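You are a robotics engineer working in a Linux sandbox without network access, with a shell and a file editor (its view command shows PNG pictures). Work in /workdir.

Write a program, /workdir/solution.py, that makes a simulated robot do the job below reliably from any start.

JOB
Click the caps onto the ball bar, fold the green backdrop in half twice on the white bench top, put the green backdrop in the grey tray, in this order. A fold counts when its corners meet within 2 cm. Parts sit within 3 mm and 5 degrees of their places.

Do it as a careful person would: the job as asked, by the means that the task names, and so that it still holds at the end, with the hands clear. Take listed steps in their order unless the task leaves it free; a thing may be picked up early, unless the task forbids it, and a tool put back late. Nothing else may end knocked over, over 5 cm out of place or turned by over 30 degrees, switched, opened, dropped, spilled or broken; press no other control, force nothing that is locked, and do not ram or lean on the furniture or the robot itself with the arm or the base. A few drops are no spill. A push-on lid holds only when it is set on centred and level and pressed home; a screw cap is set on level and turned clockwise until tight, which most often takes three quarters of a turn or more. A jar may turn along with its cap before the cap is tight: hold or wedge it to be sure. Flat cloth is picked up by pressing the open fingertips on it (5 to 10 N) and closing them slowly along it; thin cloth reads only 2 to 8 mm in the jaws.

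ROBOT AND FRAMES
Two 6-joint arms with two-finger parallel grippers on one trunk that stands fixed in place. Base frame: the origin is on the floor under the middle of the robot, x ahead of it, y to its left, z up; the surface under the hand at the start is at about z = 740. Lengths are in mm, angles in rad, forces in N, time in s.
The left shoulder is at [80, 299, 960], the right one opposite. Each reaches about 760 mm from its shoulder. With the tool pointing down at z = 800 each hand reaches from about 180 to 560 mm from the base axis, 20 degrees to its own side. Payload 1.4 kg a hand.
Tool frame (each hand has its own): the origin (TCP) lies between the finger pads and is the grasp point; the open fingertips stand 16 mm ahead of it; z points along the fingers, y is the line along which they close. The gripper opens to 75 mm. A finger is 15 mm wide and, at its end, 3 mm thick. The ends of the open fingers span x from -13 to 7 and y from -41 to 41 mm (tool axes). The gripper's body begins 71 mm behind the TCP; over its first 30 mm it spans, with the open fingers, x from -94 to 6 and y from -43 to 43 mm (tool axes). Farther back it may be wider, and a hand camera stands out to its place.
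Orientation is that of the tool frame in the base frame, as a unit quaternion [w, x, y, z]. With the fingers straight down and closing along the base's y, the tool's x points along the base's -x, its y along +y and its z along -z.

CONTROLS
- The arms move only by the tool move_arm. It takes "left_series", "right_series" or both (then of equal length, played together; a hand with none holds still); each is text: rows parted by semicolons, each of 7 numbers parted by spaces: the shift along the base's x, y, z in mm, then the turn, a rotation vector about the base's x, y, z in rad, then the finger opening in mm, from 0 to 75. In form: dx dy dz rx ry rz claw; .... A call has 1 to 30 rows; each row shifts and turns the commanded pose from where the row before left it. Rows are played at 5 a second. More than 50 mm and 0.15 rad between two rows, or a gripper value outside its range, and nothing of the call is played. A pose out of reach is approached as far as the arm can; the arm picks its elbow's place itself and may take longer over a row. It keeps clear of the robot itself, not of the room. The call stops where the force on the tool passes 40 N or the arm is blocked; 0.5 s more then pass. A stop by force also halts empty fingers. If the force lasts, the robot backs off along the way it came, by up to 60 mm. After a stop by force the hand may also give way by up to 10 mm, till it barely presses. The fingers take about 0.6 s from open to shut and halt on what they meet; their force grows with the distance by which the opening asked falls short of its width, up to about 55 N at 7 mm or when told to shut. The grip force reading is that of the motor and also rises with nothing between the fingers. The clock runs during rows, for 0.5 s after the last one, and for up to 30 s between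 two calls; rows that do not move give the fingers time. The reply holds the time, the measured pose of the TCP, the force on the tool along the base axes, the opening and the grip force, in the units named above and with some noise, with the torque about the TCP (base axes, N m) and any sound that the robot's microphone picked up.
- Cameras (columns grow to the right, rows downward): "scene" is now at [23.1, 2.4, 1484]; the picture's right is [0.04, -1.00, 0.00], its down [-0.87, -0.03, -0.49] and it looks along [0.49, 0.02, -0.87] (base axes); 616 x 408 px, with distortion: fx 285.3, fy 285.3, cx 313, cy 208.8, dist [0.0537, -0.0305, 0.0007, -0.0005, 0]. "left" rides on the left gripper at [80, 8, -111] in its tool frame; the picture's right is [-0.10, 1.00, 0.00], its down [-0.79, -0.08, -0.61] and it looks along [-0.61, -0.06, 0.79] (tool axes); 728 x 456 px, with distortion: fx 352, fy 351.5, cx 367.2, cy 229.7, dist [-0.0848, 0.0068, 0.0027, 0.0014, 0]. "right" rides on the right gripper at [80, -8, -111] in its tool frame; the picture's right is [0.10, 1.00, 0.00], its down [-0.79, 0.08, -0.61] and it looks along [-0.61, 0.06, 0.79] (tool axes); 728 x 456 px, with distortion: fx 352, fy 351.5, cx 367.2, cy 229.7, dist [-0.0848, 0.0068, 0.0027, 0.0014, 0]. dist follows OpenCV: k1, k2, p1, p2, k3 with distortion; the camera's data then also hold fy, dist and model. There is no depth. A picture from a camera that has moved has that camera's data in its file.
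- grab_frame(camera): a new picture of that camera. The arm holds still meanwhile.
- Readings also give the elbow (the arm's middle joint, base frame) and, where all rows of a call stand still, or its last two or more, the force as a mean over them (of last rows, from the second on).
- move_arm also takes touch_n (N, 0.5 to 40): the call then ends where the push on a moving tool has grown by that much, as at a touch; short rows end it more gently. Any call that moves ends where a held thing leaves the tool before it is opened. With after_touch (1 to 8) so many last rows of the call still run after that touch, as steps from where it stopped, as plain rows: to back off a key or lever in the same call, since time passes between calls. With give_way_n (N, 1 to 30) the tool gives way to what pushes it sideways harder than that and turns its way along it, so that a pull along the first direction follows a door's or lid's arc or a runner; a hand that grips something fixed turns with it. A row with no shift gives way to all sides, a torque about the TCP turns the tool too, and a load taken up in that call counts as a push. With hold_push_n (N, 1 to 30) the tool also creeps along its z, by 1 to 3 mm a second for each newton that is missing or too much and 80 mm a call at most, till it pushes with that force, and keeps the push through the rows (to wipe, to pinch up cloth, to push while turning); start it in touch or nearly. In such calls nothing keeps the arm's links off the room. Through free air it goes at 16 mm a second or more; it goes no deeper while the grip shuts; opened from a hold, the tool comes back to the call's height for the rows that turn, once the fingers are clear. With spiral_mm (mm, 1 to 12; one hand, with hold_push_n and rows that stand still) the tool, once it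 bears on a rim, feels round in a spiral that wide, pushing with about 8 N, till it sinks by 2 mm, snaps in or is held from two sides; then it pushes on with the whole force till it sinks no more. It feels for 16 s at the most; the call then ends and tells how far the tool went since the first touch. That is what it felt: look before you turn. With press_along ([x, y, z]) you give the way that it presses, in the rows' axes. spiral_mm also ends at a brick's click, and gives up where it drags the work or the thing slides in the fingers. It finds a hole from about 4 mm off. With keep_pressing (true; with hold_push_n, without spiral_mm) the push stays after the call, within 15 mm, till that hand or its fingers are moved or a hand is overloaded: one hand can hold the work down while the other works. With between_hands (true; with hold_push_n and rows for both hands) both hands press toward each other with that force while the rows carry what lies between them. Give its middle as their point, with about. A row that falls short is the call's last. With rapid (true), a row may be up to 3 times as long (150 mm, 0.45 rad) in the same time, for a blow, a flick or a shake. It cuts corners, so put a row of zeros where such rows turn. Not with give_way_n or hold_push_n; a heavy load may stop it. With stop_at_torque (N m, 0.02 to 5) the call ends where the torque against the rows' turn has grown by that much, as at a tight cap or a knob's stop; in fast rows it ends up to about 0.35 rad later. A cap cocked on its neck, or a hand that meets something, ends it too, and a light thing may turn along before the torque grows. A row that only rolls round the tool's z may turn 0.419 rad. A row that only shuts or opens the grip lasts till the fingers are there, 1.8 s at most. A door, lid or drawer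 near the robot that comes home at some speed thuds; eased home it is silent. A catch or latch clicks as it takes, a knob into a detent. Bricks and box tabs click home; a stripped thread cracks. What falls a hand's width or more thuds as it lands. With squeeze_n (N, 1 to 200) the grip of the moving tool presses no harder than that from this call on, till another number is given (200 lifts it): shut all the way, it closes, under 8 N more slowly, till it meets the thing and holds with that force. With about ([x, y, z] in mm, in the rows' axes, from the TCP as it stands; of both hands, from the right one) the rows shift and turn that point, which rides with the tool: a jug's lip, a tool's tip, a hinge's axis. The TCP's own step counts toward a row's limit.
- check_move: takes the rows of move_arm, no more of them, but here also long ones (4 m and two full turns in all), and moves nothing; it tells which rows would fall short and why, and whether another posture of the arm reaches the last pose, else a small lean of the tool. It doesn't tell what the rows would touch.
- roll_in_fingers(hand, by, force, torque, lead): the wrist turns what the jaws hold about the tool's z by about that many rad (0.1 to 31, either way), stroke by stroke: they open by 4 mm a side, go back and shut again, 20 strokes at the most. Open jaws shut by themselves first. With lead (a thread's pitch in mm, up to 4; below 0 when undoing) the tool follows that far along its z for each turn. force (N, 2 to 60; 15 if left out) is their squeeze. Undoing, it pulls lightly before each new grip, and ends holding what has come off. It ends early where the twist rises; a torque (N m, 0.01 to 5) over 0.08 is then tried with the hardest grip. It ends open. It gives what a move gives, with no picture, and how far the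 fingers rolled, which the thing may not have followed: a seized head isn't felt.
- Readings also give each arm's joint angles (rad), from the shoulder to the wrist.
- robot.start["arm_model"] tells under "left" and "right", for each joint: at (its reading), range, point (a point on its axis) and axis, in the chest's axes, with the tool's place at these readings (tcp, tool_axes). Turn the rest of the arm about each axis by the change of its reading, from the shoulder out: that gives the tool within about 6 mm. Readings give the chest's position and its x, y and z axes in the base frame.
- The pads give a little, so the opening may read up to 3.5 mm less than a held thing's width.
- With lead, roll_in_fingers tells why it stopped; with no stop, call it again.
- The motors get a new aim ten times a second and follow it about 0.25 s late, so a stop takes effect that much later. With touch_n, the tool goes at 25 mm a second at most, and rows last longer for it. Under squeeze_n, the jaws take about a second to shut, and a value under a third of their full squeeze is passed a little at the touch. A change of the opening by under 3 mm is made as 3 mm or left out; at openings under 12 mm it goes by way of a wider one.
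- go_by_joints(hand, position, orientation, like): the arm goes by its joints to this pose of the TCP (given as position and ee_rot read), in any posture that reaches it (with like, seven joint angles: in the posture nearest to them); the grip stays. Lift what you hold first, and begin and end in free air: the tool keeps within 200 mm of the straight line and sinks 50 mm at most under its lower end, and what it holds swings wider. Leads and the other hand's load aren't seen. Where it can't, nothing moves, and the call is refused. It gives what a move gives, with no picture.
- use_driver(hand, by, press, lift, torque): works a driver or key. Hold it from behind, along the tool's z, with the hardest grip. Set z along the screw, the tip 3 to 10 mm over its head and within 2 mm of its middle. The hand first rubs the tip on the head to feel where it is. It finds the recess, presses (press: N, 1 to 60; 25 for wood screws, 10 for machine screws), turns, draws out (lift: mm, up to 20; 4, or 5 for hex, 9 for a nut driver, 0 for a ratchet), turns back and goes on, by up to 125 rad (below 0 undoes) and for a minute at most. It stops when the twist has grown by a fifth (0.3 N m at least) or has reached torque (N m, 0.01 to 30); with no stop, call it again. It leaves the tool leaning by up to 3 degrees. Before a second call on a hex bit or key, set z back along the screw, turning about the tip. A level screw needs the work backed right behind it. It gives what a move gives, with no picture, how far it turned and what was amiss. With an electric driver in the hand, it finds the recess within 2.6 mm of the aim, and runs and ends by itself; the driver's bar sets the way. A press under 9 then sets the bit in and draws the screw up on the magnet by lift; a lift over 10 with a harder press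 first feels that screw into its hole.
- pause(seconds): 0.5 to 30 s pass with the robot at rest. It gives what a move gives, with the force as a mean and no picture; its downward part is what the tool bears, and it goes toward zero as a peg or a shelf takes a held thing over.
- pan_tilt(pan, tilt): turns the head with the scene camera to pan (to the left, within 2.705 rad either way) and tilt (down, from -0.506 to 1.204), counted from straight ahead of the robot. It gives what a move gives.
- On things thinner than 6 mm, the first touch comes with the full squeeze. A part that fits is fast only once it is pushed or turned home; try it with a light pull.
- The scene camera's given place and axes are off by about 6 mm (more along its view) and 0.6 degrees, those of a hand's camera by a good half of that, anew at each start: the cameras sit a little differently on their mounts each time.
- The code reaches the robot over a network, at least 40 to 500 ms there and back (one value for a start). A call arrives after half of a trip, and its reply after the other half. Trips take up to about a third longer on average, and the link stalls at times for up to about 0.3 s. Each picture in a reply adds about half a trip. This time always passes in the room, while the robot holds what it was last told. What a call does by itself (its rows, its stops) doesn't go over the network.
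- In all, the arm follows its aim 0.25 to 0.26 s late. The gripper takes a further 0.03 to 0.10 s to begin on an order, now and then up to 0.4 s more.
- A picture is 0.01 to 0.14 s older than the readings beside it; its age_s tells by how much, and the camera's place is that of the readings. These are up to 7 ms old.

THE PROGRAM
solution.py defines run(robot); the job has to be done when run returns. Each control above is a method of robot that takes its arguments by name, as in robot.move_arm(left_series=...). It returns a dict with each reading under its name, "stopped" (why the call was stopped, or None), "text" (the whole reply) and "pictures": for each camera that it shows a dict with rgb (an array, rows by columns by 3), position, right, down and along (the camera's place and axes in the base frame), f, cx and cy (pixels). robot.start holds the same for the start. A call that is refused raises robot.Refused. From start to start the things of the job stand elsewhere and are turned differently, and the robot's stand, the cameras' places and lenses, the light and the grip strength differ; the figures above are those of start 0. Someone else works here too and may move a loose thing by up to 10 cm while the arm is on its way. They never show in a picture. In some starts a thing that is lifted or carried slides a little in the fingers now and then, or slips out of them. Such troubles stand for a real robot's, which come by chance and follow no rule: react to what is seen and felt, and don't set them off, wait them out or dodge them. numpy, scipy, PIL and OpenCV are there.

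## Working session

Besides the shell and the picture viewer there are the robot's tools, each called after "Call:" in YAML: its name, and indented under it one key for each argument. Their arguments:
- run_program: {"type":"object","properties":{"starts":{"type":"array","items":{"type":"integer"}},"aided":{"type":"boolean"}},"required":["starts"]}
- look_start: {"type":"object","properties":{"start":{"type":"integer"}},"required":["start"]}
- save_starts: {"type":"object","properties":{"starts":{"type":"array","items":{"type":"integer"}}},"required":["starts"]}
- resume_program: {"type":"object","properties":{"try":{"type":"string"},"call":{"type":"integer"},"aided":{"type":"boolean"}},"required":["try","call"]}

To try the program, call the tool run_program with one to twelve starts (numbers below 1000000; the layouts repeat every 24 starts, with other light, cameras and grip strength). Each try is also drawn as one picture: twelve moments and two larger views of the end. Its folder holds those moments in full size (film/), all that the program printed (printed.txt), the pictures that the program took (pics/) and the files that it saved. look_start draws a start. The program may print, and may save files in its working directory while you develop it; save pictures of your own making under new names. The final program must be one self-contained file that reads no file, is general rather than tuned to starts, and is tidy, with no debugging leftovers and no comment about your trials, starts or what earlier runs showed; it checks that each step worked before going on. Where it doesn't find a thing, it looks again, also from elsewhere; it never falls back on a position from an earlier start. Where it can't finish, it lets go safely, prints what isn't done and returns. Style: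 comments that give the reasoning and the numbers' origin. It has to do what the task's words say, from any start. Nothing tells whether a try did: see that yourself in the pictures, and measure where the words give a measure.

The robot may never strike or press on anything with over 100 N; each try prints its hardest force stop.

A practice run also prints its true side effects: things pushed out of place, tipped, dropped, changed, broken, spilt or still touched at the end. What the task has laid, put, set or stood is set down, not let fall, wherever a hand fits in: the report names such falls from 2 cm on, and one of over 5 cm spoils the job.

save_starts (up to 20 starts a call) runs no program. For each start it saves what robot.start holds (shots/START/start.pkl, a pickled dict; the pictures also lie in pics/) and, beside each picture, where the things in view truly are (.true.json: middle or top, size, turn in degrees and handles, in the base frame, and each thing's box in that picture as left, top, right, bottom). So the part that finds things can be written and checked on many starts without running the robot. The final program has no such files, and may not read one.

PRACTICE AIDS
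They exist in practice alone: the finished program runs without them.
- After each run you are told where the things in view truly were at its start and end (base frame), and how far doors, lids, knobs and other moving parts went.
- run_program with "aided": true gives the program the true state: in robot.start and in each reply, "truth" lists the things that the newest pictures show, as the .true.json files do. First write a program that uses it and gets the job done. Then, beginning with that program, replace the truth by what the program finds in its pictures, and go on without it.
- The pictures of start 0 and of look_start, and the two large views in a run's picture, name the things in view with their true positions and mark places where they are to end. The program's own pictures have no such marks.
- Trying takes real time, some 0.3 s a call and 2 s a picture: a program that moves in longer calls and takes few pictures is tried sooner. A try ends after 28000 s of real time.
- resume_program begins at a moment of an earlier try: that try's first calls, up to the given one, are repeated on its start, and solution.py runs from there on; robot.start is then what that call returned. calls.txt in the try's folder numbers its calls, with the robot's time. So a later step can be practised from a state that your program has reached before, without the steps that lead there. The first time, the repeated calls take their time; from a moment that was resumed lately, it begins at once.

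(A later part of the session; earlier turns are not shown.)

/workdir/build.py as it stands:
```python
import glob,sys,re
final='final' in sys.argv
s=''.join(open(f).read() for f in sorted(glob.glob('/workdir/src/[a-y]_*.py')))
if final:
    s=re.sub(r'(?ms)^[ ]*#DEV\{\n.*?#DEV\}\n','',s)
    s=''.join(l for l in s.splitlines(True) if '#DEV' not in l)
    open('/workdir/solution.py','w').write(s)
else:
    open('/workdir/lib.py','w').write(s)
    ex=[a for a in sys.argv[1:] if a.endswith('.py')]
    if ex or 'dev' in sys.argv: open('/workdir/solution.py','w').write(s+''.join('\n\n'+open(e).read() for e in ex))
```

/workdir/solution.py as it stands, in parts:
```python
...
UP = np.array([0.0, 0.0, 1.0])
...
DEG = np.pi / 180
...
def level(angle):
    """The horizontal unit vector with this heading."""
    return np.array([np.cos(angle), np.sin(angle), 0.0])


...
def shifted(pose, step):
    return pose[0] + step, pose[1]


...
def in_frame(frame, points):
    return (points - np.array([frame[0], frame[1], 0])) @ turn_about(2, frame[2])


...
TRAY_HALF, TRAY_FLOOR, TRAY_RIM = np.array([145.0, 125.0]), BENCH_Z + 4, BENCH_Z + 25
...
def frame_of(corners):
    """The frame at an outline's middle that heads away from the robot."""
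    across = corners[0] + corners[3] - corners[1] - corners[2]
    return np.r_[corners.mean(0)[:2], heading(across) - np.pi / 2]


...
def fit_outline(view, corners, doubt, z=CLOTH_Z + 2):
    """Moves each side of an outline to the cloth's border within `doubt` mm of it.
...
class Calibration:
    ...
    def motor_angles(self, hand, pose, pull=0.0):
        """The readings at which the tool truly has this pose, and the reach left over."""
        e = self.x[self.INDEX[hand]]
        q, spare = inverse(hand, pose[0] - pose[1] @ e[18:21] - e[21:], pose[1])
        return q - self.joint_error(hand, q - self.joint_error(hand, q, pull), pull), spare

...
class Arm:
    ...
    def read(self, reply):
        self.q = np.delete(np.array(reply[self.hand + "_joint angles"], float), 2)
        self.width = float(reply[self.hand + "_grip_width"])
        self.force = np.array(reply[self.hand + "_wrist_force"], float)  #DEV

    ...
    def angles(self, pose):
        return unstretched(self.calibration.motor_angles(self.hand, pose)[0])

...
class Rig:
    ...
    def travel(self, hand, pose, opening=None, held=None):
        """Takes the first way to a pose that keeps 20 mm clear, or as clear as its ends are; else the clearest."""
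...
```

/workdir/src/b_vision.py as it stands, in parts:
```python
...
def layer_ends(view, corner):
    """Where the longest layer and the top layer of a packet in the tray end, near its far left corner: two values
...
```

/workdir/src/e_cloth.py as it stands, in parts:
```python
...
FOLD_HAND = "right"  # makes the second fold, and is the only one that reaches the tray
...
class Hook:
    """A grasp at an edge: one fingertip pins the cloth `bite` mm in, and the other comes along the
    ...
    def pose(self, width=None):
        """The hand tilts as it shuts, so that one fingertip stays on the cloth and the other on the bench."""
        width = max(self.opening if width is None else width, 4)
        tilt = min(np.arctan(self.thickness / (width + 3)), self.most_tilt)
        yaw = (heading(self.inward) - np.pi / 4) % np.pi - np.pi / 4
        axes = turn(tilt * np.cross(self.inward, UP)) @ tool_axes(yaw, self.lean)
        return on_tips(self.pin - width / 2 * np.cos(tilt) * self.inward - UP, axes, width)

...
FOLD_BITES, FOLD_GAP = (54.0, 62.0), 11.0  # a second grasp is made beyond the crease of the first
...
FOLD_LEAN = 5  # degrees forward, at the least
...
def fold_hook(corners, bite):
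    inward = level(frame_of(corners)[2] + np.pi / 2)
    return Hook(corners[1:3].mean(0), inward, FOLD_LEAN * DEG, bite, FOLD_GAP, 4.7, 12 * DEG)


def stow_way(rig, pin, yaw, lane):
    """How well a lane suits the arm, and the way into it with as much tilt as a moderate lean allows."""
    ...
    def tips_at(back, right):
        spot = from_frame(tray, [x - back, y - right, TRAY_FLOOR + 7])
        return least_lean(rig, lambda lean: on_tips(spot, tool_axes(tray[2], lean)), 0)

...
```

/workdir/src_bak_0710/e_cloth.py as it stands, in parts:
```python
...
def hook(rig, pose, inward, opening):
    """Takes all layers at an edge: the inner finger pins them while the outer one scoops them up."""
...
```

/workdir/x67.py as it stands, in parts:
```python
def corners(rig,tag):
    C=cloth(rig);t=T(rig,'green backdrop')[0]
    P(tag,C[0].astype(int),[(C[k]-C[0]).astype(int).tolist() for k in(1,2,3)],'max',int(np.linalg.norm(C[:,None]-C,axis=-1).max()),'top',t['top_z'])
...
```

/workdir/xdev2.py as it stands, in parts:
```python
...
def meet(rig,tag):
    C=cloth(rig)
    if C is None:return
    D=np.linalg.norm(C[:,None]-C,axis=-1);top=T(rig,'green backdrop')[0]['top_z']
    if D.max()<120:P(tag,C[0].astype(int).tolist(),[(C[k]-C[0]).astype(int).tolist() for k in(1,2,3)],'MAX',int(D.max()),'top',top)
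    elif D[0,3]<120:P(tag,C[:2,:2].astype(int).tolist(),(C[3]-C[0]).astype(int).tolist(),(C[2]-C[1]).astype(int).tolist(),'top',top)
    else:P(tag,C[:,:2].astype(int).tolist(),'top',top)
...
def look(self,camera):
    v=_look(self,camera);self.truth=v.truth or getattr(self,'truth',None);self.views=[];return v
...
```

```bash
cd /workdir && cat src/e_cloth.py
```

```text
# --------------------------------------------------------------------------------------
# Handling cloth. It is limp, slides easily on the bench but not on itself, and keeps a
# crease wherever it has been pinched; so no pinch is made at a corner that has to lie flat.
# --------------------------------------------------------------------------------------

DEPTH, WIDTH = 308.0, 388.0  # of the open cloth, pulled flat
ONE_LAYER, TWO_LAYERS = 0.8, 2.4  # the jaws read 1.4 to 2 mm on one pinched layer, 3 or more on two
EASY = 10.0  # an ease that is as good as any more
FOLD_HAND = "right"  # makes the second fold, and is the only one that reaches the tray


def rate_poses(rig, hand, options, opening):
    """For each option, a list of poses, the ease of the hardest of them. A stretched arm
    cannot press evenly, so the last 15 mm of its reach do not count."""
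    poses = tuple(np.array([pose[i] for option in options for pose in option]) for i in (0, 1))
    ease = rig.room.ease(hand, shifted(poses, 6 * UP), opening)
    spare = rig.calibration.motor_angles(hand, poses)[1]
    return np.minimum(np.minimum(ease, spare - 15), EASY).reshape(len(options), -1).min(1)


def easiest(rig, hand, options, opening):
    """The first of the options that is about as easy as any."""
    return options[(rate_poses(rig, hand, options, opening) - 0.1 * np.arange(len(options))).argmax()]


def room_round(room, corners):
    """How far an outline on the bench stays from other things."""
    border = np.linspace(corners, np.roll(corners, -1, 0), 12).reshape(-1, 3)
    return room.distance(raised(border, BENCH_Z + 10)).min()


def press(rig, poses, opening, force, hover=11):
    """Sets the fingertips down at {hand: pose} and leans on them. Gives the poses at the heights reached."""
    rig.lines({hand: [shifted(pose, (hover + z) * UP) for z in (7, 3, 0)] for hand, pose in poses.items()}, 15, opening)
    for hand, pose in poses.items():
        rig.settle(hand, shifted(pose, hover * UP), tries=3)
    rows = {}
    for hand, pose in poses.items():
        arm = rig.arms[hand]
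        rows[hand] = [arm.step_to(arm.angles(shifted(pose, share * hover * UP)), opening) for share in (0.65, 0.3, 0)]
        rows[hand] += [arm.step_to(arm.goal, opening, arm.give(-share * force * UP)) for share in (0.5, 1, 1)]
    rig.play(rows)
    for h, p in poses.items(): P("  press", h, rig.arms[h].pose[0] - p[0], turn_between(p[1], rig.arms[h].pose[1]) / DEG, rig.arms[h].force[2])  #DEV
    return {hand: shifted(pose, (rig.arms[hand].pose[0][2] - pose[0][2]) * UP) for hand, pose in poses.items()}


def lift_off(rig, hands, opening=None):
    """Lets go of the cloth, if an opening is given, and lifts the hands from it."""
    if opening is not None:
        rig.grip({hand: opening for hand in hands}, rows=1)
    rig.lines({hand: [shifted(rig.arms[hand].target, z * UP) for z in (15, 70)] for hand in hands}, 15)


def drag(rig, ways):
    """Slides cloth under shut, pressed-down fingertips, from the first to the second of {hand: poses}.
    They are sent 10 mm farther, as the soft joints fall short by that much."""
    pressed = press(rig, {hand: way[0] for hand, way in ways.items()}, 0, 6, hover=14)
    length = max(np.linalg.norm(end[0] - start[0]) for start, end in ways.values())
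    rows = {hand: [] for hand in ways}
    for gone in [*np.arange(5, length + 10, 5), length + 10, length + 10]:
        for hand, (start, end) in ways.items():
            arm = rig.arms[hand]
            pose = shifted(blend(start, end, gone / length), pressed[hand][0] - start[0])
            rows[hand].append(arm.step_to(arm.angles(pose), 0, arm.give(-6 * UP)))
    rig.play(rows)
    lift_off(rig, ways)


def shut_slowly(rig, hands, opening):
    """Shuts pressed-down fingers 8 mm at a time, so that the cloth between them rises in a ridge."""
    commands = {hand: inverse(hand, *rig.arms[hand].told)[0] for hand in hands}
    for width in [*np.arange(opening - 8, 14, -8), 0]:
        try:
            rig.grip({hand: width for hand in hands}, rows=1)
        except Stopped:  # the ridge giving way feels to the robot as if a held thing had left it
            rig.play({hand: [rig.arms[hand].rows_to(commands[hand], width)] for hand in hands})


class Hook:
    """A grasp at an edge: one fingertip pins the cloth `bite` mm in, and the other comes along the
    bench from `gap` mm off the edge and pushes the cloth up between them."""

    def __init__(self, edge, inward, lean, bite, gap, thickness, most_tilt):
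        self.pin, self.inward, self.lean = edge + bite * inward, inward, lean
        self.bite, self.opening, self.thickness, self.most_tilt = bite, bite + gap, thickness, most_tilt

    def pose(self, width=None):
        """The hand tilts as it shuts, so that one fingertip stays on the cloth and the other on the bench."""
        width = max(self.opening if width is None else width, 4)
        tilt = min(np.arctan(self.thickness / (width + 3)), self.most_tilt)
        yaw = (heading(self.inward) - np.pi / 4) % np.pi - np.pi / 4
        axes = turn(tilt * np.cross(self.inward, UP)) @ tool_axes(yaw, self.lean)
        return on_tips(self.pin - width / 2 * np.cos(tilt) * self.inward - UP, axes, width)

    def set_down(self, rig, force, within):
        """Presses the fingertips down, and again while the hand's camera shows the bite to be
        off by more than `within` mm. False if it does not show the edge between the fingers."""
        arm, aim = rig.arms[FOLD_HAND], self.pose()
        along = np.outer(np.arange(-30, 31, 2), np.cross(self.inward, UP))
        for tries_left in range(4, -1, -1):
            self.sink = press(rig, {FOLD_HAND: aim}, self.opening, force)[FOLD_HAND][0] - aim[0]
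            edge = self.pin - self.bite * self.inward + self.sink + 2 * UP + along
            found, good = find_border(rig.look(FOLD_HAND), edge, self.inward, 25)
            if good.sum() < 8:
                return False
            self.pin = self.pin + np.median((found - edge[good, :2]) @ self.inward[:2]) * self.inward
            self.miss = (arm.pose[0] - self.pose()[0]) @ self.inward
            P("  bite", self.bite + self.miss, good.sum())  #DEV
            if abs(self.miss) < within + 0.1 * (4 - tries_left) or not tries_left:
                return True
            rig.line(FOLD_HAND, shifted(aim, 14 * UP))
            aim = shifted(aim, -0.7 * self.miss * self.inward)

    def shut(self, rig, force):
        """Shuts the fingers while the hand follows them, a row ahead as it lags. Gives the pose reached."""
        arm = rig.arms[FOLD_HAND]
        widths = [*np.arange(self.opening - 4, 11, -4), 0, 0]
        for _ in range(3):
            push = arm.give(self.inward - force * UP)
            try:
                rig.play({FOLD_HAND: [arm.step_to(arm.angles(shifted(self.pose(width - 4), self.sink)), width, push)
                                      for width in widths]})
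                break
            except Stopped:
                widths = [0, 0]
        return shifted(self.pose(0), self.sink)


def holds_cloth(rig, hands, least=ONE_LAYER):
    return all(rig.arms[hand].width > least for hand in hands)


def carry(rig, ways, step):
    """Takes the held cloth along {hand: poses}; raises Stopped if it has left a hand."""
    rig.lines(ways, step)
    if not holds_cloth(rig, ways):
        raise Stopped("the cloth has slipped out")


# --------------------------------------------------------------------------------------
# The first fold. Both hands pinch the middles of the two sides and lift; the halves then
# hang together with their corners met, and are laid down trailing away from the robot.
# --------------------------------------------------------------------------------------

PINCH_OPENING, PINCH_INSET = 40.0, 14.0
# Fingers tilted inward reach farther, but press with one corner only, and the cloth can then buckle
# beside them. So the cloth is rather drawn to where upright fingers reach it.
PINCH_TILTS = np.array([0, 6, 12]) * DEG
# The fingertips' way, as (distance beyond the fold's final line, height, forward lean): up till
# the cloth hangs free beyond its final end, then down a ramp that draws the end into its place.
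DRAPE = [(169, 154, 22), (202, 174, 26), (198, 155, 26), (115, 128, 22), (40, 36, 25), (15, 8, 35)]
LAST_LEANS = np.array([35, 27, 19])  # the more lean, the flatter the fold is left; near its base an arm has less


def side_pinch(hand, corners, tilt):
    yaw = frame_of(corners)[2]
    middle = corners[[0, 3] if hand == "left" else [1, 2], :2].mean(0)
    spot = from_frame([*middle, yaw], [0, -SIDE[hand] * PINCH_INSET, CLOTH_Z])
    return on_tips(spot, tool_axes(yaw - SIDE[hand] * np.pi / 2, tilt), PINCH_OPENING)


def drape_poses(hand, fold, span, tilt, last_lean, way=DRAPE):
    """`fold` is the frame at the middle of the fold's final line."""
    s = SIDE[hand]
    return [on_tips(from_frame(fold, [x, s * span / 2, CLOTH_Z + z]),
                    tool_axes(fold[2] - s * np.pi / 2, tilt, s * (lean if z > 50 else min(lean, last_lean)) * DEG), 0)
            for x, z, lean in way]


def draw_spots(corners):
    """Where each hand presses to draw the open cloth nearer."""
    frame = frame_of(corners)
    return {hand: from_frame(frame, [22 - size_of(corners)[0] / 2, 140 * s, CLOTH_Z]) for hand, s in SIDE.items()}


def plan_pinch(rig, corners):
    """Where the open cloth should lie to be pinched (None if it can stay), and each hand's tilt."""
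    room, frame = rig.room, frame_of(corners)
    moves = [(pull, pull * slant, share)
             for pull in np.arange(25, 151, 12.5) for slant in (-0.3, 0, 0.3) for share in (0, 0.5, 1)]
    local = in_frame(frame, corners)
    places = [from_frame(frame + [-pull, aside, -share * np.clip(frame[2], -pull / 300, pull / 300)], local)
              for pull, aside, share in moves]
    least = min(room_round(room, corners), 15)
    places = [corners] + [place for place in places if room_round(room, place) >= least
                          and room.inside_bench(np.array(list(draw_spots(place).values()))).min() > 20]
    options = {hand: [[side_pinch(hand, place, tilt)] for place in places for tilt in PINCH_TILTS] for hand in SIDE}
    ratings = {hand: rate_poses(rig, hand, options[hand], PINCH_OPENING).reshape(len(places), -1) - 40 * PINCH_TILTS
               for hand in SIDE}
    effort = np.array([np.linalg.norm(place - corners, axis=1).max() for place in places])
    can_stay = min(r[0, 0] for r in ratings.values()) > 2
    best = 0 if can_stay else (np.min([r.max(1) for r in ratings.values()], 0) - 0.01 * effort).argmax()
    P("  pinch plan", frame / [1, 1, DEG], frame_of(places[best]) / [1, 1, DEG], *[r[i] for i in {0, best} for r in ratings.values()])  #DEV
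    tilts = {hand: PINCH_TILTS[np.minimum(r[best], 2).argmax()] for hand, r in ratings.items()}
    return places[best] if best else None, tilts


def draw_near(rig, corners, place):
    """Slides the open cloth to a place under two shut hands; pulled by its near edge, it stays flat."""
    ways = {}
    for hand, s in SIDE.items():
        options = [[on_tips(draw_spots(c)[hand], tool_axes(frame_of(c)[2] - s * yaw * DEG, lean * DEG))
                    for c in (corners, place)] for lean in (0, 15) for yaw in (45, 90, 0)]
        ways[hand] = easiest(rig, hand, options, 0)
        rig.travel(hand, shifted(ways[hand][0], 60 * UP), 0)
    if all(lies_at(rig.look(hand), corners) for hand in SIDE):
        drag(rig, ways)


def plan_strip(rig, corners, span, tilts):
    """Each hand's way to lay the strip down where it suits both folds best, and the strip's heading."""
    room, middle = rig.room, frame_of(corners)
    folds = grid(np.arange(270, 440, 12), middle[1] + np.arange(-90, 91, 10), np.arange(-16, 9, 4) * DEG)
    strips = [rectangle([*from_frame(fold, [DEPTH / 4, 0, 0])[:2], fold[2]], DEPTH / 2, WIDTH) for fold in folds]
    free = np.array([min(room_round(room, strip) - 15, room.inside_bench(strip).min()) for strip in strips])
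    some = np.argsort(-np.minimum(free, 18) + 0.01 * np.abs(folds[:, 0] - 330))[:min(300, max((free > 0).sum(), 10))]

    def rate_drape(hand, lean):
        options = [drape_poses(hand, folds[k], span, tilts[hand], lean, DRAPE[1::4]) for k in some]
        return rate_poses(rig, hand, options, 0) - 0.4 * (LAST_LEANS[0] - lean)

    def rate_second_fold(lean):
        options = [second_fold_poses(room, strips[k], lean)[0] for k in some]
        return rate_poses(rig, FOLD_HAND, options, 20) - 30 * lean

    leans = {hand: np.array([rate_drape(hand, lean) for lean in LAST_LEANS]) for hand in SIDE}
    ratings = [leans[hand].max(0) for hand in SIDE]
    ratings.append(np.max([rate_second_fold(lean) for lean in END_LEANS], 0))
    ratings.append(np.minimum(free[some] / 1.8, EASY))
    cost = 0.01 * np.abs(folds[some, 1] - middle[1]) + 0.005 * np.abs(folds[some, 0] - 330) + 2 * np.abs(folds[some, 2])
    best = (np.min(ratings, 0) + 0.2 * np.sum(ratings, 0) - cost).argmax()
    fold = folds[some[best]]
    P("  strip plan", fold / [1, 1, DEG], np.array(ratings)[:, best], len(some), [LAST_LEANS[leans[h][:, best].argmax()].item() for h in SIDE])  #DEV
    return {hand: drape_poses(hand, fold, span, tilts[hand], LAST_LEANS[leans[hand][:, best].argmax()])
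            for hand in SIDE}, fold[2]


def fingertips(arm):
    return arm.pose[0] + 16 * arm.pose[1][:, 2]


def off_middle(rig, corners):
    """For each hand, how far the middle of its side lies beyond its fingertips, as its own camera
    sees it; infinite where that does not see both the near and the far edge."""
    misses = {}
    for hand, ends in (("left", [0, 3]), ("right", [1, 2])):
        tips = fingertips(rig.arms[hand])
        found, seen = fit_outline(rig.look(hand), corners, 16, tips[2])
        misses[hand] = (found[ends].mean(0) - tips) @ level(frame_of(corners)[2]) if {NEAR, FAR} <= seen else np.inf
        P("  middle", hand, round(misses[hand], 1), round(np.linalg.norm(np.diff(found[ends], axis=0)), 1))  #DEV
    return misses


def smooth_out(rig, poses):
    """Pulls flat what has buckled under {hand: pose}, by opening the pressed-down fingers."""
    rig.lines({hand: [shifted(pose, 40 * UP)] for hand, pose in poses.items()}, 15, 20)
    press(rig, poses, 20, 8, hover=20)
    for width in np.linspace(31, OPEN, 5):
        rig.grip({hand: width for hand in poses}, rows=1)
    lift_off(rig, poses)


def pinch_sides(rig, corners, tilts, fussy):
    """Pinches the middles of the cloth's sides. A ridge that rises off the middle would leave the
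    corners twice as far apart, so the hands check it before and after. True if both hold."""
    aims, ahead = {hand: side_pinch(hand, corners, tilts[hand]) for hand in SIDE}, level(frame_of(corners)[2])
    for tries_left in (2, 1, 0):
        press(rig, aims, PINCH_OPENING, 11, hover=9)
        misses = off_middle(rig, corners)
        if np.isinf(list(misses.values())).any():
            if fussy or not all(lies_at(rig.look(hand), corners) for hand in SIDE):
< truncated lines 274-367 >
...(rig, FOLD_HAND, [[pose] for pose in poses], 20)
    return poses[(np.minimum(ratings, 2) - 0.01 * np.arange(len(poses))).argmax()]


def look_at_sides(rig, corners, doubt, sides):
    """The outline as the folding hand's camera sees it, or else the scene camera; None unless these sides show."""
    for camera in (FOLD_HAND, "scene"):
        view = rig.look(camera)
        found, seen = fit_outline(view, corners, doubt)
        P("  sides", camera, seen, (found - corners)[:, :2].ravel(), off(rig, found))  #DEV
        if sides <= seen:
            return found
    return None


def fold_again(rig, corners):
    # The hanging end turns with the fingers, so their lean is kept as even as the arm's reach allows.
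    plans = [(lean, *second_fold_poses(rig.room, corners, lean, share))
             for lean in END_LEANS for share in (0.25, 0.5, 0.75, 1)]
    ratings = rate_poses(rig, FOLD_HAND, [poses for _, poses, _ in plans], 20)
    lean, _, draw = plans[(np.minimum(ratings, 7) - 0.1 * np.arange(len(plans))).argmax()]
    rig.travel(FOLD_HAND, shifted(end_hook(corners, lean + 3 * DEG).pose(), 80 * UP), END_BITE + END_GAP)
    corners = look_at_sides(rig, corners, 20, {RIGHT, FAR})
    if corners is None:
        return
    hook, yaw = end_hook(corners, lean), far_frame(corners, 2)[2]
    if not hook.set_down(rig, 13, 0.6):
        return lift_off(rig, [FOLD_HAND])
    pose = hook.shut(rig, 13)
    rig.line(FOLD_HAND, shifted(pose, 30 * UP))
    rig.look(FOLD_HAND); meet(rig, f"  hooked L{lean / DEG:.0f} draw{draw:.0f} r{ratings.max():.0f} miss{hook.miss:.1f} w{rig.arms[FOLD_HAND].width}")  #DEV
    if not holds_cloth(rig, [FOLD_HAND], TWO_LAYERS) or rig.arms[FOLD_HAND].width > 7:
        rig.line(FOLD_HAND, shifted(pose, 8 * UP))
        return lift_off(rig, [FOLD_HAND], hook.opening)
    tips = raised(hook.pin) - draw * hook.inward
    raised_end = least_lean(rig, lambda a: on_tips(tips + TURN_HEIGHT * UP, tool_axes(yaw, a)), lean + 3 * DEG)
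    carry(rig, {FOLD_HAND: [raised_end]}, 20)
    flat = corners - (SLIDE + draw) * hook.inward  # only the strip's left end still lies flat
    flat[1:3] = flat[[0, 3]] - 150 * hook.inward
    flat = look_at_sides(rig, flat, 45, {LEFT, FAR})
    if flat is None:
        raise Stopped("the strip's other end is not to be seen")
    end = far_frame(flat, 3)
    x, y, _ = in_frame(end, tips)
    meet(rig, f"  turn x{x + END_INSET:.0f} y{y:.0f} rot{(end[2] - yaw) / DEG:.0f}")  #DEV
    way = [least_lean(rig, lambda a: lay_pose(end, *step, a), lean + more * DEG)
           for step, more in zip([(y + END_BITE, TURN_HEIGHT, 0), *LAY], (3, 6, 6, 6))]
    carry(rig, {FOLD_HAND: way}, 12)
    rig.look(FOLD_HAND); meet(rig, f"  down {[round(np.arcsin(p[1][0, 2]) / DEG) for p in way]}")  #DEV
    rig.grip({FOLD_HAND: 24}, rows=1)
    left = level(end[2] + np.pi / 2)
    rig.line(FOLD_HAND, *(shifted(way[-1], z * UP + y * left) for y, z in ((8, 10), (24, 25))), step=8)
    lift_off(rig, [FOLD_HAND])


# The grasp leaves the flap's end turned back. It is stroked out toward the far corner, then twice
# toward the near one: (the pin's distance from the far edge and from the open end, the stroke's slant).
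STROKES = [(25, 78, 0), (59, 105, 45), (99, 65, 45)]


def stroke(rig, corners, depth, back, slant):
    """Strokes the packet flat: one finger pins it, and the other sweeps away from it as the grip opens."""
    arm, end = rig.arms[FOLD_HAND], far_frame(corners, 3)
    yaw = end[2] + slant * DEG

    def poses(lean):
        axes = turn(3 * DEG * level(yaw)) @ tool_axes(yaw, lean)  # the sweeping finger rides a little higher
        pin = on_tips(from_frame(end, [-depth, -back, corners[3][2] + 5]), axes)
        return [shifted(pin, axes[:, 1] * width / 2) for width in (4, OPEN)]

    leans = np.arange(0, 42, 3) * DEG
    shut, spread = poses(leans[(rate_poses(rig, FOLD_HAND, [poses(lean) for lean in leans], OPEN) - leans).argmax()])
    rig.travel(FOLD_HAND, shifted(shut, 50 * UP), 0)
    sink = press(rig, {FOLD_HAND: shut}, 0, 5, hover=14)[FOLD_HAND][0] - shut[0]
    push = arm.give(-5 * UP)
    way = {width: shifted(blend(shut, spread, (width - 4) / (OPEN - 4)), sink)
           for width in (*np.arange(12, OPEN, 5), OPEN - 1)}
    rig.play({FOLD_HAND: [arm.step_to(arm.angles(pose), width, push) for width, pose in way.items()]})
    lift_off(rig, [FOLD_HAND])


# --------------------------------------------------------------------------------------
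# Into the tray. The packet is taken by its second fold, which holds all its layers, and is
# drawn in low over the rim; hanging free, its layers would slip on one another.
# --------------------------------------------------------------------------------------

FOLD_BITES, FOLD_GAP = (54.0, 62.0), 11.0  # a second grasp is made beyond the crease of the first
# The jaws read 7 to 10 mm on an arch of the packet. With 3 to 5 mm its fold has only stood up
# between them, and the rim would pull the lowest layer out.
ARCHED = 5.7
FOLD_LEAN = 5  # degrees forward, at the least
# The packet comes over the rim on the tray's near side (x in the tray's frame), and goes on to the farthest
# of these lanes that the arm reaches well; on that slant, the rim drags least at the corners that have met.
ENTRY, LANES = -50.0, (25.0, 0.0, -20.0, -42.0)
# The fingertips' way from the rim on, as (share of the way to the lane, y, height, tilt ahead). The rim holds the
# lowest layer back by 10 to 15 mm; bent round fingers that point ahead, that layer is drawn on by about as much.
STOW_WAY = [(0, 140, 60, 16), (0.13, 85, 66, 55), (0.87, 0, 62, 55),
            (1, -40, 38, 55), (1, -54, 20, 55), (1, -46, 14, 5)]


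def track_tray(rig, view):
    """Notes where a view shows the tray. True if it does."""
    room = rig.room
    # Until it has been seen, the tray is sought at the other end of the work place from the bar.
    found = find_tray(view, from_frame(room.frame, [30, -630, 0]) if room.tray is None else room.tray)
    P("  tray", view.camera, found is not None and found / [1, 1, DEG], view.tray_fit)  #DEV
    room.tray = room.tray if found is None else found
    return found is not None


def in_tray(room, view, corners):
    """Whether all of an outline is seen through the tray's opening."""
    eye = view.pose[0]
    at_rim = eye + (corners - eye) * (eye[2] - TRAY_RIM) / (eye[2] - CLOTH_Z)
    return (np.abs(in_frame(room.tray, at_rim)[:, :2]) < TRAY_HALF + 10).all()


def fold_hook(corners, bite):
    inward = level(frame_of(corners)[2] + np.pi / 2)
    return Hook(corners[1:3].mean(0), inward, FOLD_LEAN * DEG, bite, FOLD_GAP, 4.7, 12 * DEG)


def stow_way(rig, pin, yaw, lane):
    """How well a lane suits the arm, and the way into it with as much tilt as a moderate lean allows."""
    tray = rig.room.tray
    x, y, _ = in_frame(tray, pin)
    steps = [(x, y - 3, 18, 0), (ENTRY + (x - ENTRY) / 4, 180, 45, 0)]
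    steps += [(ENTRY + share * (lane - ENTRY), *rest) for share, *rest in STOW_WAY]
    total, way = lane, []
    for across, along, z, most in steps:
        spot, facing = from_frame(tray, [across, along, CLOTH_Z + z]), np.interp(along, [60, y], [tray[2], yaw])
        angles = grid(np.arange(FOLD_LEAN, 35, 2), np.arange(most, -1, -4))  # lean and tilt, in degrees
        poses = [on_tips(spot, tool_axes(facing, lean, -tilt)) for lean, tilt in angles * DEG]
        ratings = rate_poses(rig, FOLD_HAND, [[pose] for pose in poses], 20)
        worth = 50 * np.minimum(ratings, 2) + angles[:, 1] - (angles[:, 0] / 5) ** 2
        total += worth.max()
        way.append(poses[worth.argmax()])
        rig.dbg = getattr(rig, "dbg", []) + [angles[worth.argmax()].astype(int).tolist()]  #DEV
    return total, way


def slide_packet(rig, corners, shift, floor):
    """Pulls the packet along by a point near its leading side."""
    spot = raised(corners.mean(0), floor + 6) + 60 * unit(shift)
    way = [least_lean(rig, lambda lean: on_tips(point, tool_axes(rig.room.tray[2], lean)), 0)
           for point in (spot, spot + shift)]
    rig.travel(FOLD_HAND, shifted(way[0], 60 * UP), 0)
    drag(rig, {FOLD_HAND: way})


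def stow(rig, corners, attempt):
    room, bite = rig.room, FOLD_BITES[attempt > 0]
    # A packet left on the rim is pulled on in, or else back to where the fingers have room at its fold.
    fold_y = in_frame(room.tray, corners[1:3].mean(0))[1]
    if fold_y < 0:
        return slide_packet(rig, corners, raised(room.tray[:2]) - raised(corners.mean(0)), TRAY_FLOOR)
    if fold_y < TRAY_HALF[1] + 30:
        return slide_packet(rig, corners, (TRAY_HALF[1] + 60 - fold_y) * level(room.tray[2] + np.pi / 2), BENCH_Z)
    rig.travel(FOLD_HAND, shifted(fold_hook(corners, bite).pose(), 80 * UP), bite + FOLD_GAP)
    closer = look_at_sides(rig, corners, 20, {RIGHT})
    corners = corners if closer is None else closer  # the hook checks the edge once more
    hook = fold_hook(corners, bite)
    if not hook.set_down(rig, 14, 2):
        return lift_off(rig, [FOLD_HAND])
    hook.shut(rig, 14)
    rig.look(FOLD_HAND); meet(rig, f"  slung w{rig.arms[FOLD_HAND].width}"); rig.dbg = []  #DEV
    if not holds_cloth(rig, [FOLD_HAND], ARCHED if attempt < 2 else TWO_LAYERS):
        return lift_off(rig, [FOLD_HAND], hook.opening)
    _, way = max((stow_way(rig, hook.pin, frame_of(corners)[2], lane) for lane in LANES), key=lambda rated: rated[0])
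    k = np.abs(np.array(LANES) - in_frame(room.tray, way[-1][0])[0] - 2).argmin(); P("  way", LANES[k], *rig.dbg[k * len(way):][:len(way)])  #DEV
    carry(rig, {FOLD_HAND: way}, 12)
    rig.look(FOLD_HAND); meet(rig, "  Tdown")  #DEV
    lift_off(rig, [FOLD_HAND], 26)


def square_up(rig, corners):
    """If a lower layer sticks out of the packet in the tray, it is eased back against the tray's wall."""
    arm, tray = rig.arms[FOLD_HAND], rig.room.tray
    x, y, _ = in_frame(tray, corners[3])

    def tips_at(back, right):
        spot = from_frame(tray, [x - back, y - right, TRAY_FLOOR + 7])
        return least_lean(rig, lambda lean: on_tips(spot, tool_axes(tray[2], lean)), 0)

    rig.travel(FOLD_HAND, shifted(tips_at(15, 10), 60 * UP), OPEN)
    view = rig.look(FOLD_HAND)
    outline, seen = fit_outline(view, corners, 15, TRAY_FLOOR + 4)
    out = stagger(view, np.r_[outline[3][:2], heading(outline[3] - outline[0])]) if {FAR, LEFT} <= seen else 0
    # The end gives some 4 mm as it meets the wall (3 mm thick). Pushed until the top layer is
    # within about 15 mm of the wall, it would lift the corners instead.
    length, left = TRAY_HALF[1] - 3 - y + np.clip(out - 18, -1, 15), level(tray[2] + np.pi / 2)
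    meet(rig, f"  stagger {out} {seen} gap{122 - y:.0f}")  #DEV
    if out < 16 or length < 3:
        return
    rig.travel(FOLD_HAND, shifted(tips_at(30, 70), 60 * UP), 0)
    pressed = press(rig, {FOLD_HAND: tips_at(30, 70)}, 0, 5, hover=14)[FOLD_HAND]
    start, sent = arm.pose[0] @ left, 0.0

    def send(distances, push):
        rig.play({FOLD_HAND: [arm.step_to(arm.angles(shifted(pressed, distance * left)), 0, arm.give(-push * UP))
                              for distance in distances]})

    for _ in range(4):  # the soft joints fall short, so the fingers are sent on by what is missing
        missing = start + length - arm.pose[0] @ left
        if missing > 1.5:
            send([*np.arange(sent + 3, sent + missing, 3), sent + missing, sent + missing], 5)
            sent += missing
    P("  squared at", arm.pose[0] @ left - start - 122 + y)  #DEV
    send([sent - 5], 2)
    lift_off(rig, [FOLD_HAND])


# --------------------------------------------------------------------------------------
# The cloth's part of the job
# --------------------------------------------------------------------------------------

def survey_cloth(rig):
    """Finds the tray and the cloth with the scene camera: the view, the cloth's outline and how well it is filled."""
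    rig.go_home(*SIDE)
    for pan, tilt in HEAD_TURNS:
        rig.turn_head(pan, tilt)
        view = rig.look("scene")
        track_bar(rig, view)
        found = find_cloth(view, rig.room.inside_bench)
        if (track_tray(rig, view) or rig.room.tray is not None) and found is not None:
            return view, fit_outline(view, found[0], 12)[0], found[1]
    raise Failure("the backdrop or the tray was not found")


def count_folds(corners, fill):
    """How often the cloth is folded in half, going by its outline; None if it has some other shape."""
    for folds, size in enumerate([(DEPTH, WIDTH), (DEPTH / 2, WIDTH), (DEPTH / 2, WIDTH / 2)]):
        if fill > 0.8 and np.abs(size_of(corners) - size).max() < 35:
            return folds
    return None


def calibrate_on_cloth(rig):
    """Calibrates the right arm, and ties it to the left one, on the open cloth's corners."""
    for hand, count in (("left", 3), ("right", 7)):
        target = from_frame(frame_of(raised(rig.calibration.cloth)), [-30, 90 * SIDE[hand], CLOTH_Z])
        done = calibrate(rig, hand, target, rig.calibration.see_cloth, count, (270, 340), 1.6)
        rig.go_home(hand)
        if not done:
            return False
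    return True


def fold_and_stow(rig, done):
    """Does whatever the look of the cloth calls for, until it lies in the tray; notes its progress in `done`."""
    calibrated, strokes, stows, squared = False, [], 0, False
    for turn_number in range(24):
        try:
            view, corners, fill = survey_cloth(rig)
            folds = count_folds(corners, fill)
            P("survey", rig.reply["time"], folds, frame_of(corners) / [1, 1, DEG], size_of(corners), round(fill, 2)); meet(rig, f"  true{len(strokes)}")  #DEV
            dump(rig, f"state{turn_number}.pkl", calibrated=calibrated)  #DEV
            if folds == 0:
                rig.calibration.set_landmark("cloth", corners[:, :2], 6.0)
                rig.calibration.see_cloth(view)
                calibrated = calibrated or calibrate_on_cloth(rig)
                if calibrated:
                    fold_once(rig, raised(rig.calibration.cloth), turn_number < 4)
            elif folds == 1:
                strokes = list(STROKES)
                fold_again(rig, corners)
            elif folds is None:
                raise Failure("the backdrop is rumpled")
            elif strokes:
                stroke(rig, corners, *strokes.pop(0))
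            else:
                done.add("fold")
                P("  where", in_frame(rig.room.tray, corners)[:, :2].round().ravel())  #DEV
                if not in_tray(rig.room, view, corners):
                    stow(rig, corners, stows)
                    stows += 1
                elif not squared:
                    squared = True
                    square_up(rig, corners)
                else:
                    return done.add("stow")
        except Stopped:
            P("STOPPED", __import__("sys").exc_info()[1])  #DEV
            let_go(rig)
    raise Failure("the backdrop would not keep its shape")
```

```bash
cd /workdir && sed -n 478,520p src/b_vision.py && cat t91.py | head -50 && cat b.sh && grep -n "def motor_angles" -A16 src/*.py
```

```text
            spots = points + sign * inward
            shown = view.sees(spots) & (view.sample(view.field["dark"], view.pixels(spots), 0) < -0.25)
            wrong = view.sample(view.green, view.pixels(spots), False) != (sign > 0)
            if np.sum(shown & wrong) > max(3, 0.4 * shown.sum()):
                return False
    return True


def layer_ends(view, corner):
    """Where the longest layer and the top layer of a packet in the tray end, near its far left corner: two values
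    of y in `corner`, a frame there. Each layer's edge casts a thin shadow on the next; the top one's is innermost."""
    ends, backs = np.arange(-50, 20, 0.5), np.arange(0, 31, 2.0)
    back, end = np.meshgrid(backs, ends, indexing="ij")
    falls, covered = [], []
    for slant in np.arange(-0.2, 0.21, 0.02):
        points = from_frame(corner, np.stack([-8 - back, end + slant * back, 0 * back + TRAY_FLOOR + 7], -1))
        pixels = view.pixels(points).astype(np.float32)
        light = np.log(cv2.remap(view.rgb[..., 1].astype(np.float32), pixels, None, cv2.INTER_LINEAR) + 10)
        green = view.sample(view.green, pixels, False)
        falls.append(np.median((light[:, :-4] - light[:, 4:]) * green[:, 4:], 0))
        covered.append(green.mean(0) > 0.5)
    outer = ends[covered[len(covered) // 2]].max(initial=ends[0])
    fall = np.max(falls, 0)  # over 2 mm; at an edge it is 0.12 or more, in the weave's grain 0.05 at most
    return outer, ends[2:-2][(fall > 0.08) & (fall == maximum_filter1d(fall, 9))].min(initial=outer)


def tray_body(tray):
    """The tray's outer shape; its corners are rounded."""
    boxes = [grid((-a, a), (-b, b), (BENCH_Z, TRAY_RIM)) for a, b in TRAY_HALF - 7 * np.eye(2)]
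    return from_frame(tray, np.vstack(boxes))


def find_tray(view, near):
    """The tray's pose (x, y, heading) within 160 mm of a point, as a dark outline on the bench; or None."""
    hidden = view.hidden | grown(view.green, 3)
    poses = grid(*(np.arange(-160, 161, 8) + c for c in near[:2]), np.arange(-24, 25, 6) * DEG)
    ring = np.vstack([grid((-1, 1), np.linspace(-0.85, 0.85, 7)), grid(np.linspace(-0.85, 0.85, 7), (-1, 1))])
    c, s, shades = np.cos(poses[:, 2:]), np.sin(poses[:, 2:]), []
    for margin in (-9, 15):  # just inside the outline and just outside it
        x, y = (ring * (TRAY_HALF + margin)).T
        points = np.stack([poses[:, :1] + c * x - s * y, poses[:, 1:2] + s * x + c * y, 0 * c * x + TRAY_RIM - 10], -1)
        shades.append(view.sample(np.where(hidden, np.nan, view.field["white"] + 0.02), view.pixels(points), np.nan))
    tray = poses[np.nan_to_num(np.clip(1 - shades[0] / shades[1], -0.25, 0.25)).sum(1).argmax()]
import glob,json,re,sys,pickle
from PIL import Image
from lib import *
for d in sorted(glob.glob('runs/22[01]_*')):
    L=open(d+'/log.txt').read().splitlines()
    k=[i for i,x in enumerate(L) if x.strip().startswith(('above [','stagger')) and 'MAX' in x]
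    if not k:continue
    l=L[k[-1]];pics=sorted(glob.glob(d+'/pics/*right.png'));f=pics[-7] if '220' in d[:9] else pics[-1]
    st=sorted(glob.glob(d+'/state*.pkl'),key=lambda s:int(re.search(r'state(\d+)',s)[1]))[-1]
    cal=Calibration();cal.__dict__.update(pickle.load(open(st,'rb'))[0]);tray=pickle.load(open(st+'.room','rb'))['tray']
    p=json.load(open(f[:-3]+'json'));p['rgb']=np.array(Image.open(f).convert('RGB'));v=View('right',p)
    offset,facing=nominal_mount('right');axes=v.read_pose[1]@facing.T
    v.q,v.pull=inverse('right',v.read_pose[0]-axes@offset,axes)[0],np.zeros(6)
    v.hidden=v.cover(gripper_parts(75),cal.mount['right'],4);v.pose=cal.camera_pose(v)
    wh=[x for x in L[:k[-1]] if x.strip().startswith('where')][-1]
    corners=raised(from_frame(tray,raised(np.array(re.search(r'\[(.*)\]',wh)[1].split(),float).reshape(4,2))))
    pr=lambda l:(lambda m:(np.array(eval(m[1]),float),np.array(eval(m[2]))))(re.search(r'(\[\d+, -?\d+, \d+\]) (\[\[.*\]\]) MAX',l))
    c0,rel=pr(l);later=[pr(x)[0] for x in L[k[-1]+1:] if 'MAX' in x];left=level(tray[2]+np.pi/2)
    tg=max((c-c0)@left for c in later)-max(0,*rel[:,1])
    x,y,_=in_frame(tray,corners[3]);o,t=layer_ends(v,np.r_[corners[3][:2],tray[2]])
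    rim=from_frame(tray,grid(x-np.arange(0,31,3),[125],[TRAY_RIM]));px=v.pixels(rim)
    fo,stg=v.find_edges('dark',px,unit(v.pixels(rim+left)-px),20,v.hidden);wall=np.median(in_frame(tray,v.on_plane(fo,TRAY_RIM))[:,1])
    print(d[5:],'true',max(0,*rel[:,1])-rel[0,1],'got',o-t,'| true gap %.0f scene %.0f hand %.0f both %.0f'%(tg,122-y-tg,122-y-o-tg,wall-3-y-o-tg),np.median(stg).round(2))
#!/bin/bash
cd /workdir; rm -f cnt; python3 build.py xdev2.py $@ xend.py
src/b_vision.py:600:    def motor_angles(self, hand, pose, pull=0.0):
src/b_vision.py-601-        """The readings at which the tool truly has this pose, and the reach left over."""
src/b_vision.py-602-        e = self.x[self.INDEX[hand]]
src/b_vision.py-603-        q, spare = inverse(hand, pose[0] - pose[1] @ e[18:21] - e[21:], pose[1])
src/b_vision.py-604-        return q - self.joint_error(hand, q - self.joint_error(hand, q, pull), pull), spare
src/b_vision.py-605-
src/b_vision.py-606-    def camera_pose(self, view, x=None):
src/b_vision.py-607-        if view.camera == "scene":
src/b_vision.py-608-            e = (self.x if x is None else x)[self.INDEX["scene"]]
src/b_vision.py-609-            position, axes = view.read_pose
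src/b_vision.py-610-            return position + axes @ e[:3], axes @ turn(e[3:])
src/b_vision.py-611-        position, axes = self.tool_pose(view.camera, view.q, view.pull, x)
src/b_vision.py-612-        offset, facing = self.mount[view.camera]
src/b_vision.py-613-        return position + axes @ offset, axes @ facing
src/b_vision.py-614-
src/b_vision.py-615-    def local_problem(self, view, landmark):
src/b_vision.py-616-        """The view's unknowns are its camera's pose and one landmark: their slopes and spread."""
```

```bash
cd /workdir && python3 - <<'EOF'
import re
p='src/e_cloth.py'
s=open(p).read()

old=s[s.index('    view = rig.look(FOLD_HAND)\n    outline, seen = fit_outline(view, corners, 15, TRAY_FLOOR + 4)'):s.index('    rig.travel(FOLD_HAND, shifted(tips_at(30, 70), 60 * UP), 0)')]
new='''    outer, top = layer_ends(rig.look(FOLD_HAND), np.r_[corners[3][:2], tray[2]])
    # The packet goes up to the wall (3 mm thick), and on by as much as the layer sticks out beyond
    # 15 mm; the soft end takes up that much, and a harder push would lift the corners instead.
    length, left = TRAY_HALF[1] - 3 - y + np.clip(outer - top - 15, 0, 15), level(tray[2] + np.pi / 2)
    meet(rig, f"  stagger {outer - top} ({outer} {top}) gap{122 - y:.0f}")  #DEV
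    if outer - top < 14 or length < 3:
        return
'''
s=s.replace(old,new)

old=s[s.index('def fold_hook(corners, bite):'):s.index('def stow_way(')]
new='''def fold_hook(rig, corners, bite):
    """The grasp at the second fold. A stretched arm presses unevenly, so it leans till 45 mm of its reach are left."""
    inward = level(frame_of(corners)[2] + np.pi / 2)
    hooks = [Hook(corners[1:3].mean(0), inward, lean * DEG, bite, FOLD_GAP, 4.7, 12 * DEG) for lean in FOLD_LEANS]
    return next((hook for hook in hooks if rig.calibration.motor_angles(FOLD_HAND, hook.pose())[1] > 45), hooks[-1])


'''
s=s.replace(old,new)
s=s.replace('FOLD_LEAN = 5  # degrees forward, at the least','FOLD_LEANS = np.arange(5, 24, 3)  # degrees forward')
s=s.replace('def stow_way(rig, pin, yaw, lane):','def stow_way(rig, hook, yaw, lane):')
s=s.replace('''    x, y, _ = in_frame(tray, pin)
    steps = [(x, y - 3''','''    x, y, _ = in_frame(tray, hook.pin)
    steps = [(x, y - 3''')
s=s.replace('np.arange(FOLD_LEAN, 35, 2)','np.arange(FOLD_LEANS[0], 35, 2)')
s=s.replace('angles[:, 1] - (angles[:, 0] / 5) ** 2','angles[:, 1] - ((angles[:, 0] - hook.lean / DEG) / 5 + 1) ** 2')
s=s.replace('shifted(fold_hook(corners, bite).pose()','shifted(fold_hook(rig, corners, bite).pose()')
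s=s.replace('hook = fold_hook(corners, bite)','hook = fold_hook(rig, corners, bite)')
s=s.replace('stow_way(rig, hook.pin, frame_of','stow_way(rig, hook, frame_of')
s=s.replace('f"  slung w{rig.arms[FOLD_HAND].width}"','f"  slung L{hook.lean / DEG:.0f} w{rig.arms[FOLD_HAND].width}"')
open(p,'w').write(s)
EOF
python3 build.py final && python3 chk.py | grep -v "unused local" | head -6; python3 -c "import solution; print('ok')"; grep -n "DEV\|dump(\|meet(" solution.py | head; wc -l solution.py; cat xdev2.py | head -60; cat xend.py
```

```text
unused top []
unused attrs []
max len 120 []
36 def turn_between(start, end):
37     """The rotation vector, in base axes, that takes the axes `start` to `end`."""
38     return Rotation.from_matrix(end @ start.T).as_rotvec()
ok
2518 solution.py
#DEV helpers appended to experiments
import pickle,sys,time
np.set_printoptions(precision=1,suppress=True,linewidth=190)
_f=None
def P(*a):
    global _f
    if _f is None:_f=open('log.txt','w')
    print(*a,file=_f,flush=True)
def T(rig,name): return [t for t in (getattr(rig,'truth',None) or []) if t['name']==name]
def dump(rig,name='state.pkl',**more):
    pickle.dump((rig.calibration.__dict__,{h:{k:v for k,v in a.__dict__.items() if k!='calibration'} for h,a in rig.arms.items()},more),open(name,'wb'));pickle.dump({k:v for k,v in rig.room.__dict__.items() if k!='calibration'},open(name+'.room','wb'))
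def restore(robot,path):
    rig=Rig(robot);d=pickle.load(open(path,'rb'));rig.calibration.__dict__.update(d[0])
    for h in SIDE:rig.arms[h].__dict__.update(d[1][h])
    rig.room.__dict__.update(pickle.load(open(path+'.room','rb')))
    rig.note(robot.start);rig.more=d[2];return rig
def cloth(rig):
    c=T(rig,'green backdrop');return np.array(c[0]['own_corners']) if c else None
def st(rig,tag,hands=SIDE):
    P(tag,'t',rig.reply['time'],*[f"{h[0]} e{(rig.arms[h].pose[0]-rig.arms[h].target[0]).round()} w{rig.arms[h].width}" for h in hands])
def off(rig,corners):
    C=cloth(rig)
    if C is None:return ''
    d=corners[:,None,:2]-C[:,:2];k=np.linalg.norm(d,axis=2).argmin(1);return [d[i,k[i]].round().astype(int).tolist() if np.linalg.norm(d[i,k[i]])<40 else '' for i in range(4)]
def meet(rig,tag):
    C=cloth(rig)
    if C is None:return
    D=np.linalg.norm(C[:,None]-C,axis=-1);top=T(rig,'green backdrop')[0]['top_z']
    if D.max()<120:P(tag,C[0].astype(int).tolist(),[(C[k]-C[0]).astype(int).tolist() for k in(1,2,3)],'MAX',int(D.max()),'top',top)
    elif D[0,3]<120:P(tag,C[:2,:2].astype(int).tolist(),(C[3]-C[0]).astype(int).tolist(),(C[2]-C[1]).astype(int).tolist(),'top',top)
    else:P(tag,C[:,:2].astype(int).tolist(),'top',top)
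def seecloth(rig,view):
    k=rig.calibration.see_cloth(view);rig.seen=getattr(rig,'seen',[])+[(view.camera[0],k,round(float(getattr(view,'cloth_fit',(0,0))[1])))];return k
def capst(rig,tag):pass
_note=Rig.note
KNOWN=('stops so far','time','left_','right_','chest','head pan','truth')
def note(self,reply):
    _note(self,reply);self.truth=reply.get('truth') or getattr(self,'truth',None)
    extra=[l[:160] for l in reply['text'].splitlines() if not l.startswith(KNOWN) and 'joints allow' not in l]
    if extra and extra!=['taken']:P('  REPLY',reply['time'],extra,*([(h,a.force,a.q.round(2).tolist(),a.pose[0]) for h,a in self.arms.items()] if reply['stopped'] else []))
    return reply
Rig.note=note
_look=Rig.look
def look(self,camera):
    v=_look(self,camera);self.truth=v.truth or getattr(self,'truth',None);self.views=[];return v
Rig.look=look
def variant(L):
    import os
    n=int(open('/workdir/cnt').read()) if os.path.exists('/workdir/cnt') else 0
    open('/workdir/cnt','w').write(str(n+1));P('VARIANT',n,L[n%len(L)]);return L[n%len(L)]
def watch(rig,h,target,yaw,lean,side,dist,off=20):
    axes=tool_axes(yaw*DEG,lean*DEG,side*DEG);m=rig.calibration.mount[h][0];ray=np.array([-np.sin(off*DEG),-0.05*SIDE[h],np.cos(off*DEG)])
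    rig.travel(h,(np.asarray(target,float)-axes@(m+dist*ray),axes),75)
def restore2(robot,path):
    rig=Rig(robot);d=pickle.load(open(path,'rb'));rig.calibration.__dict__.update(d[0])
    rig.room.__dict__.update(pickle.load(open(path+'.room','rb')))
    rig.note(robot.start)
    for h,a in rig.arms.items():a.adrift=True;a.opening=min(75,round(a.width));rig.anchor(h)
    return rig
def pinch_log(rig,corners,tips):
_run=run
def run(robot):
    import traceback
    try:_run(robot)
    except Exception as e:P('EXC',repr(e)[:200],[f'{f.name}:{f.line[:70]}' for f in traceback.extract_tb(e.__traceback__)[1:3]])
```

```bash
cd /workdir && cp solution.py sol_v3.py && cp -r src src_bak_1905
```

```text
(no output)
```

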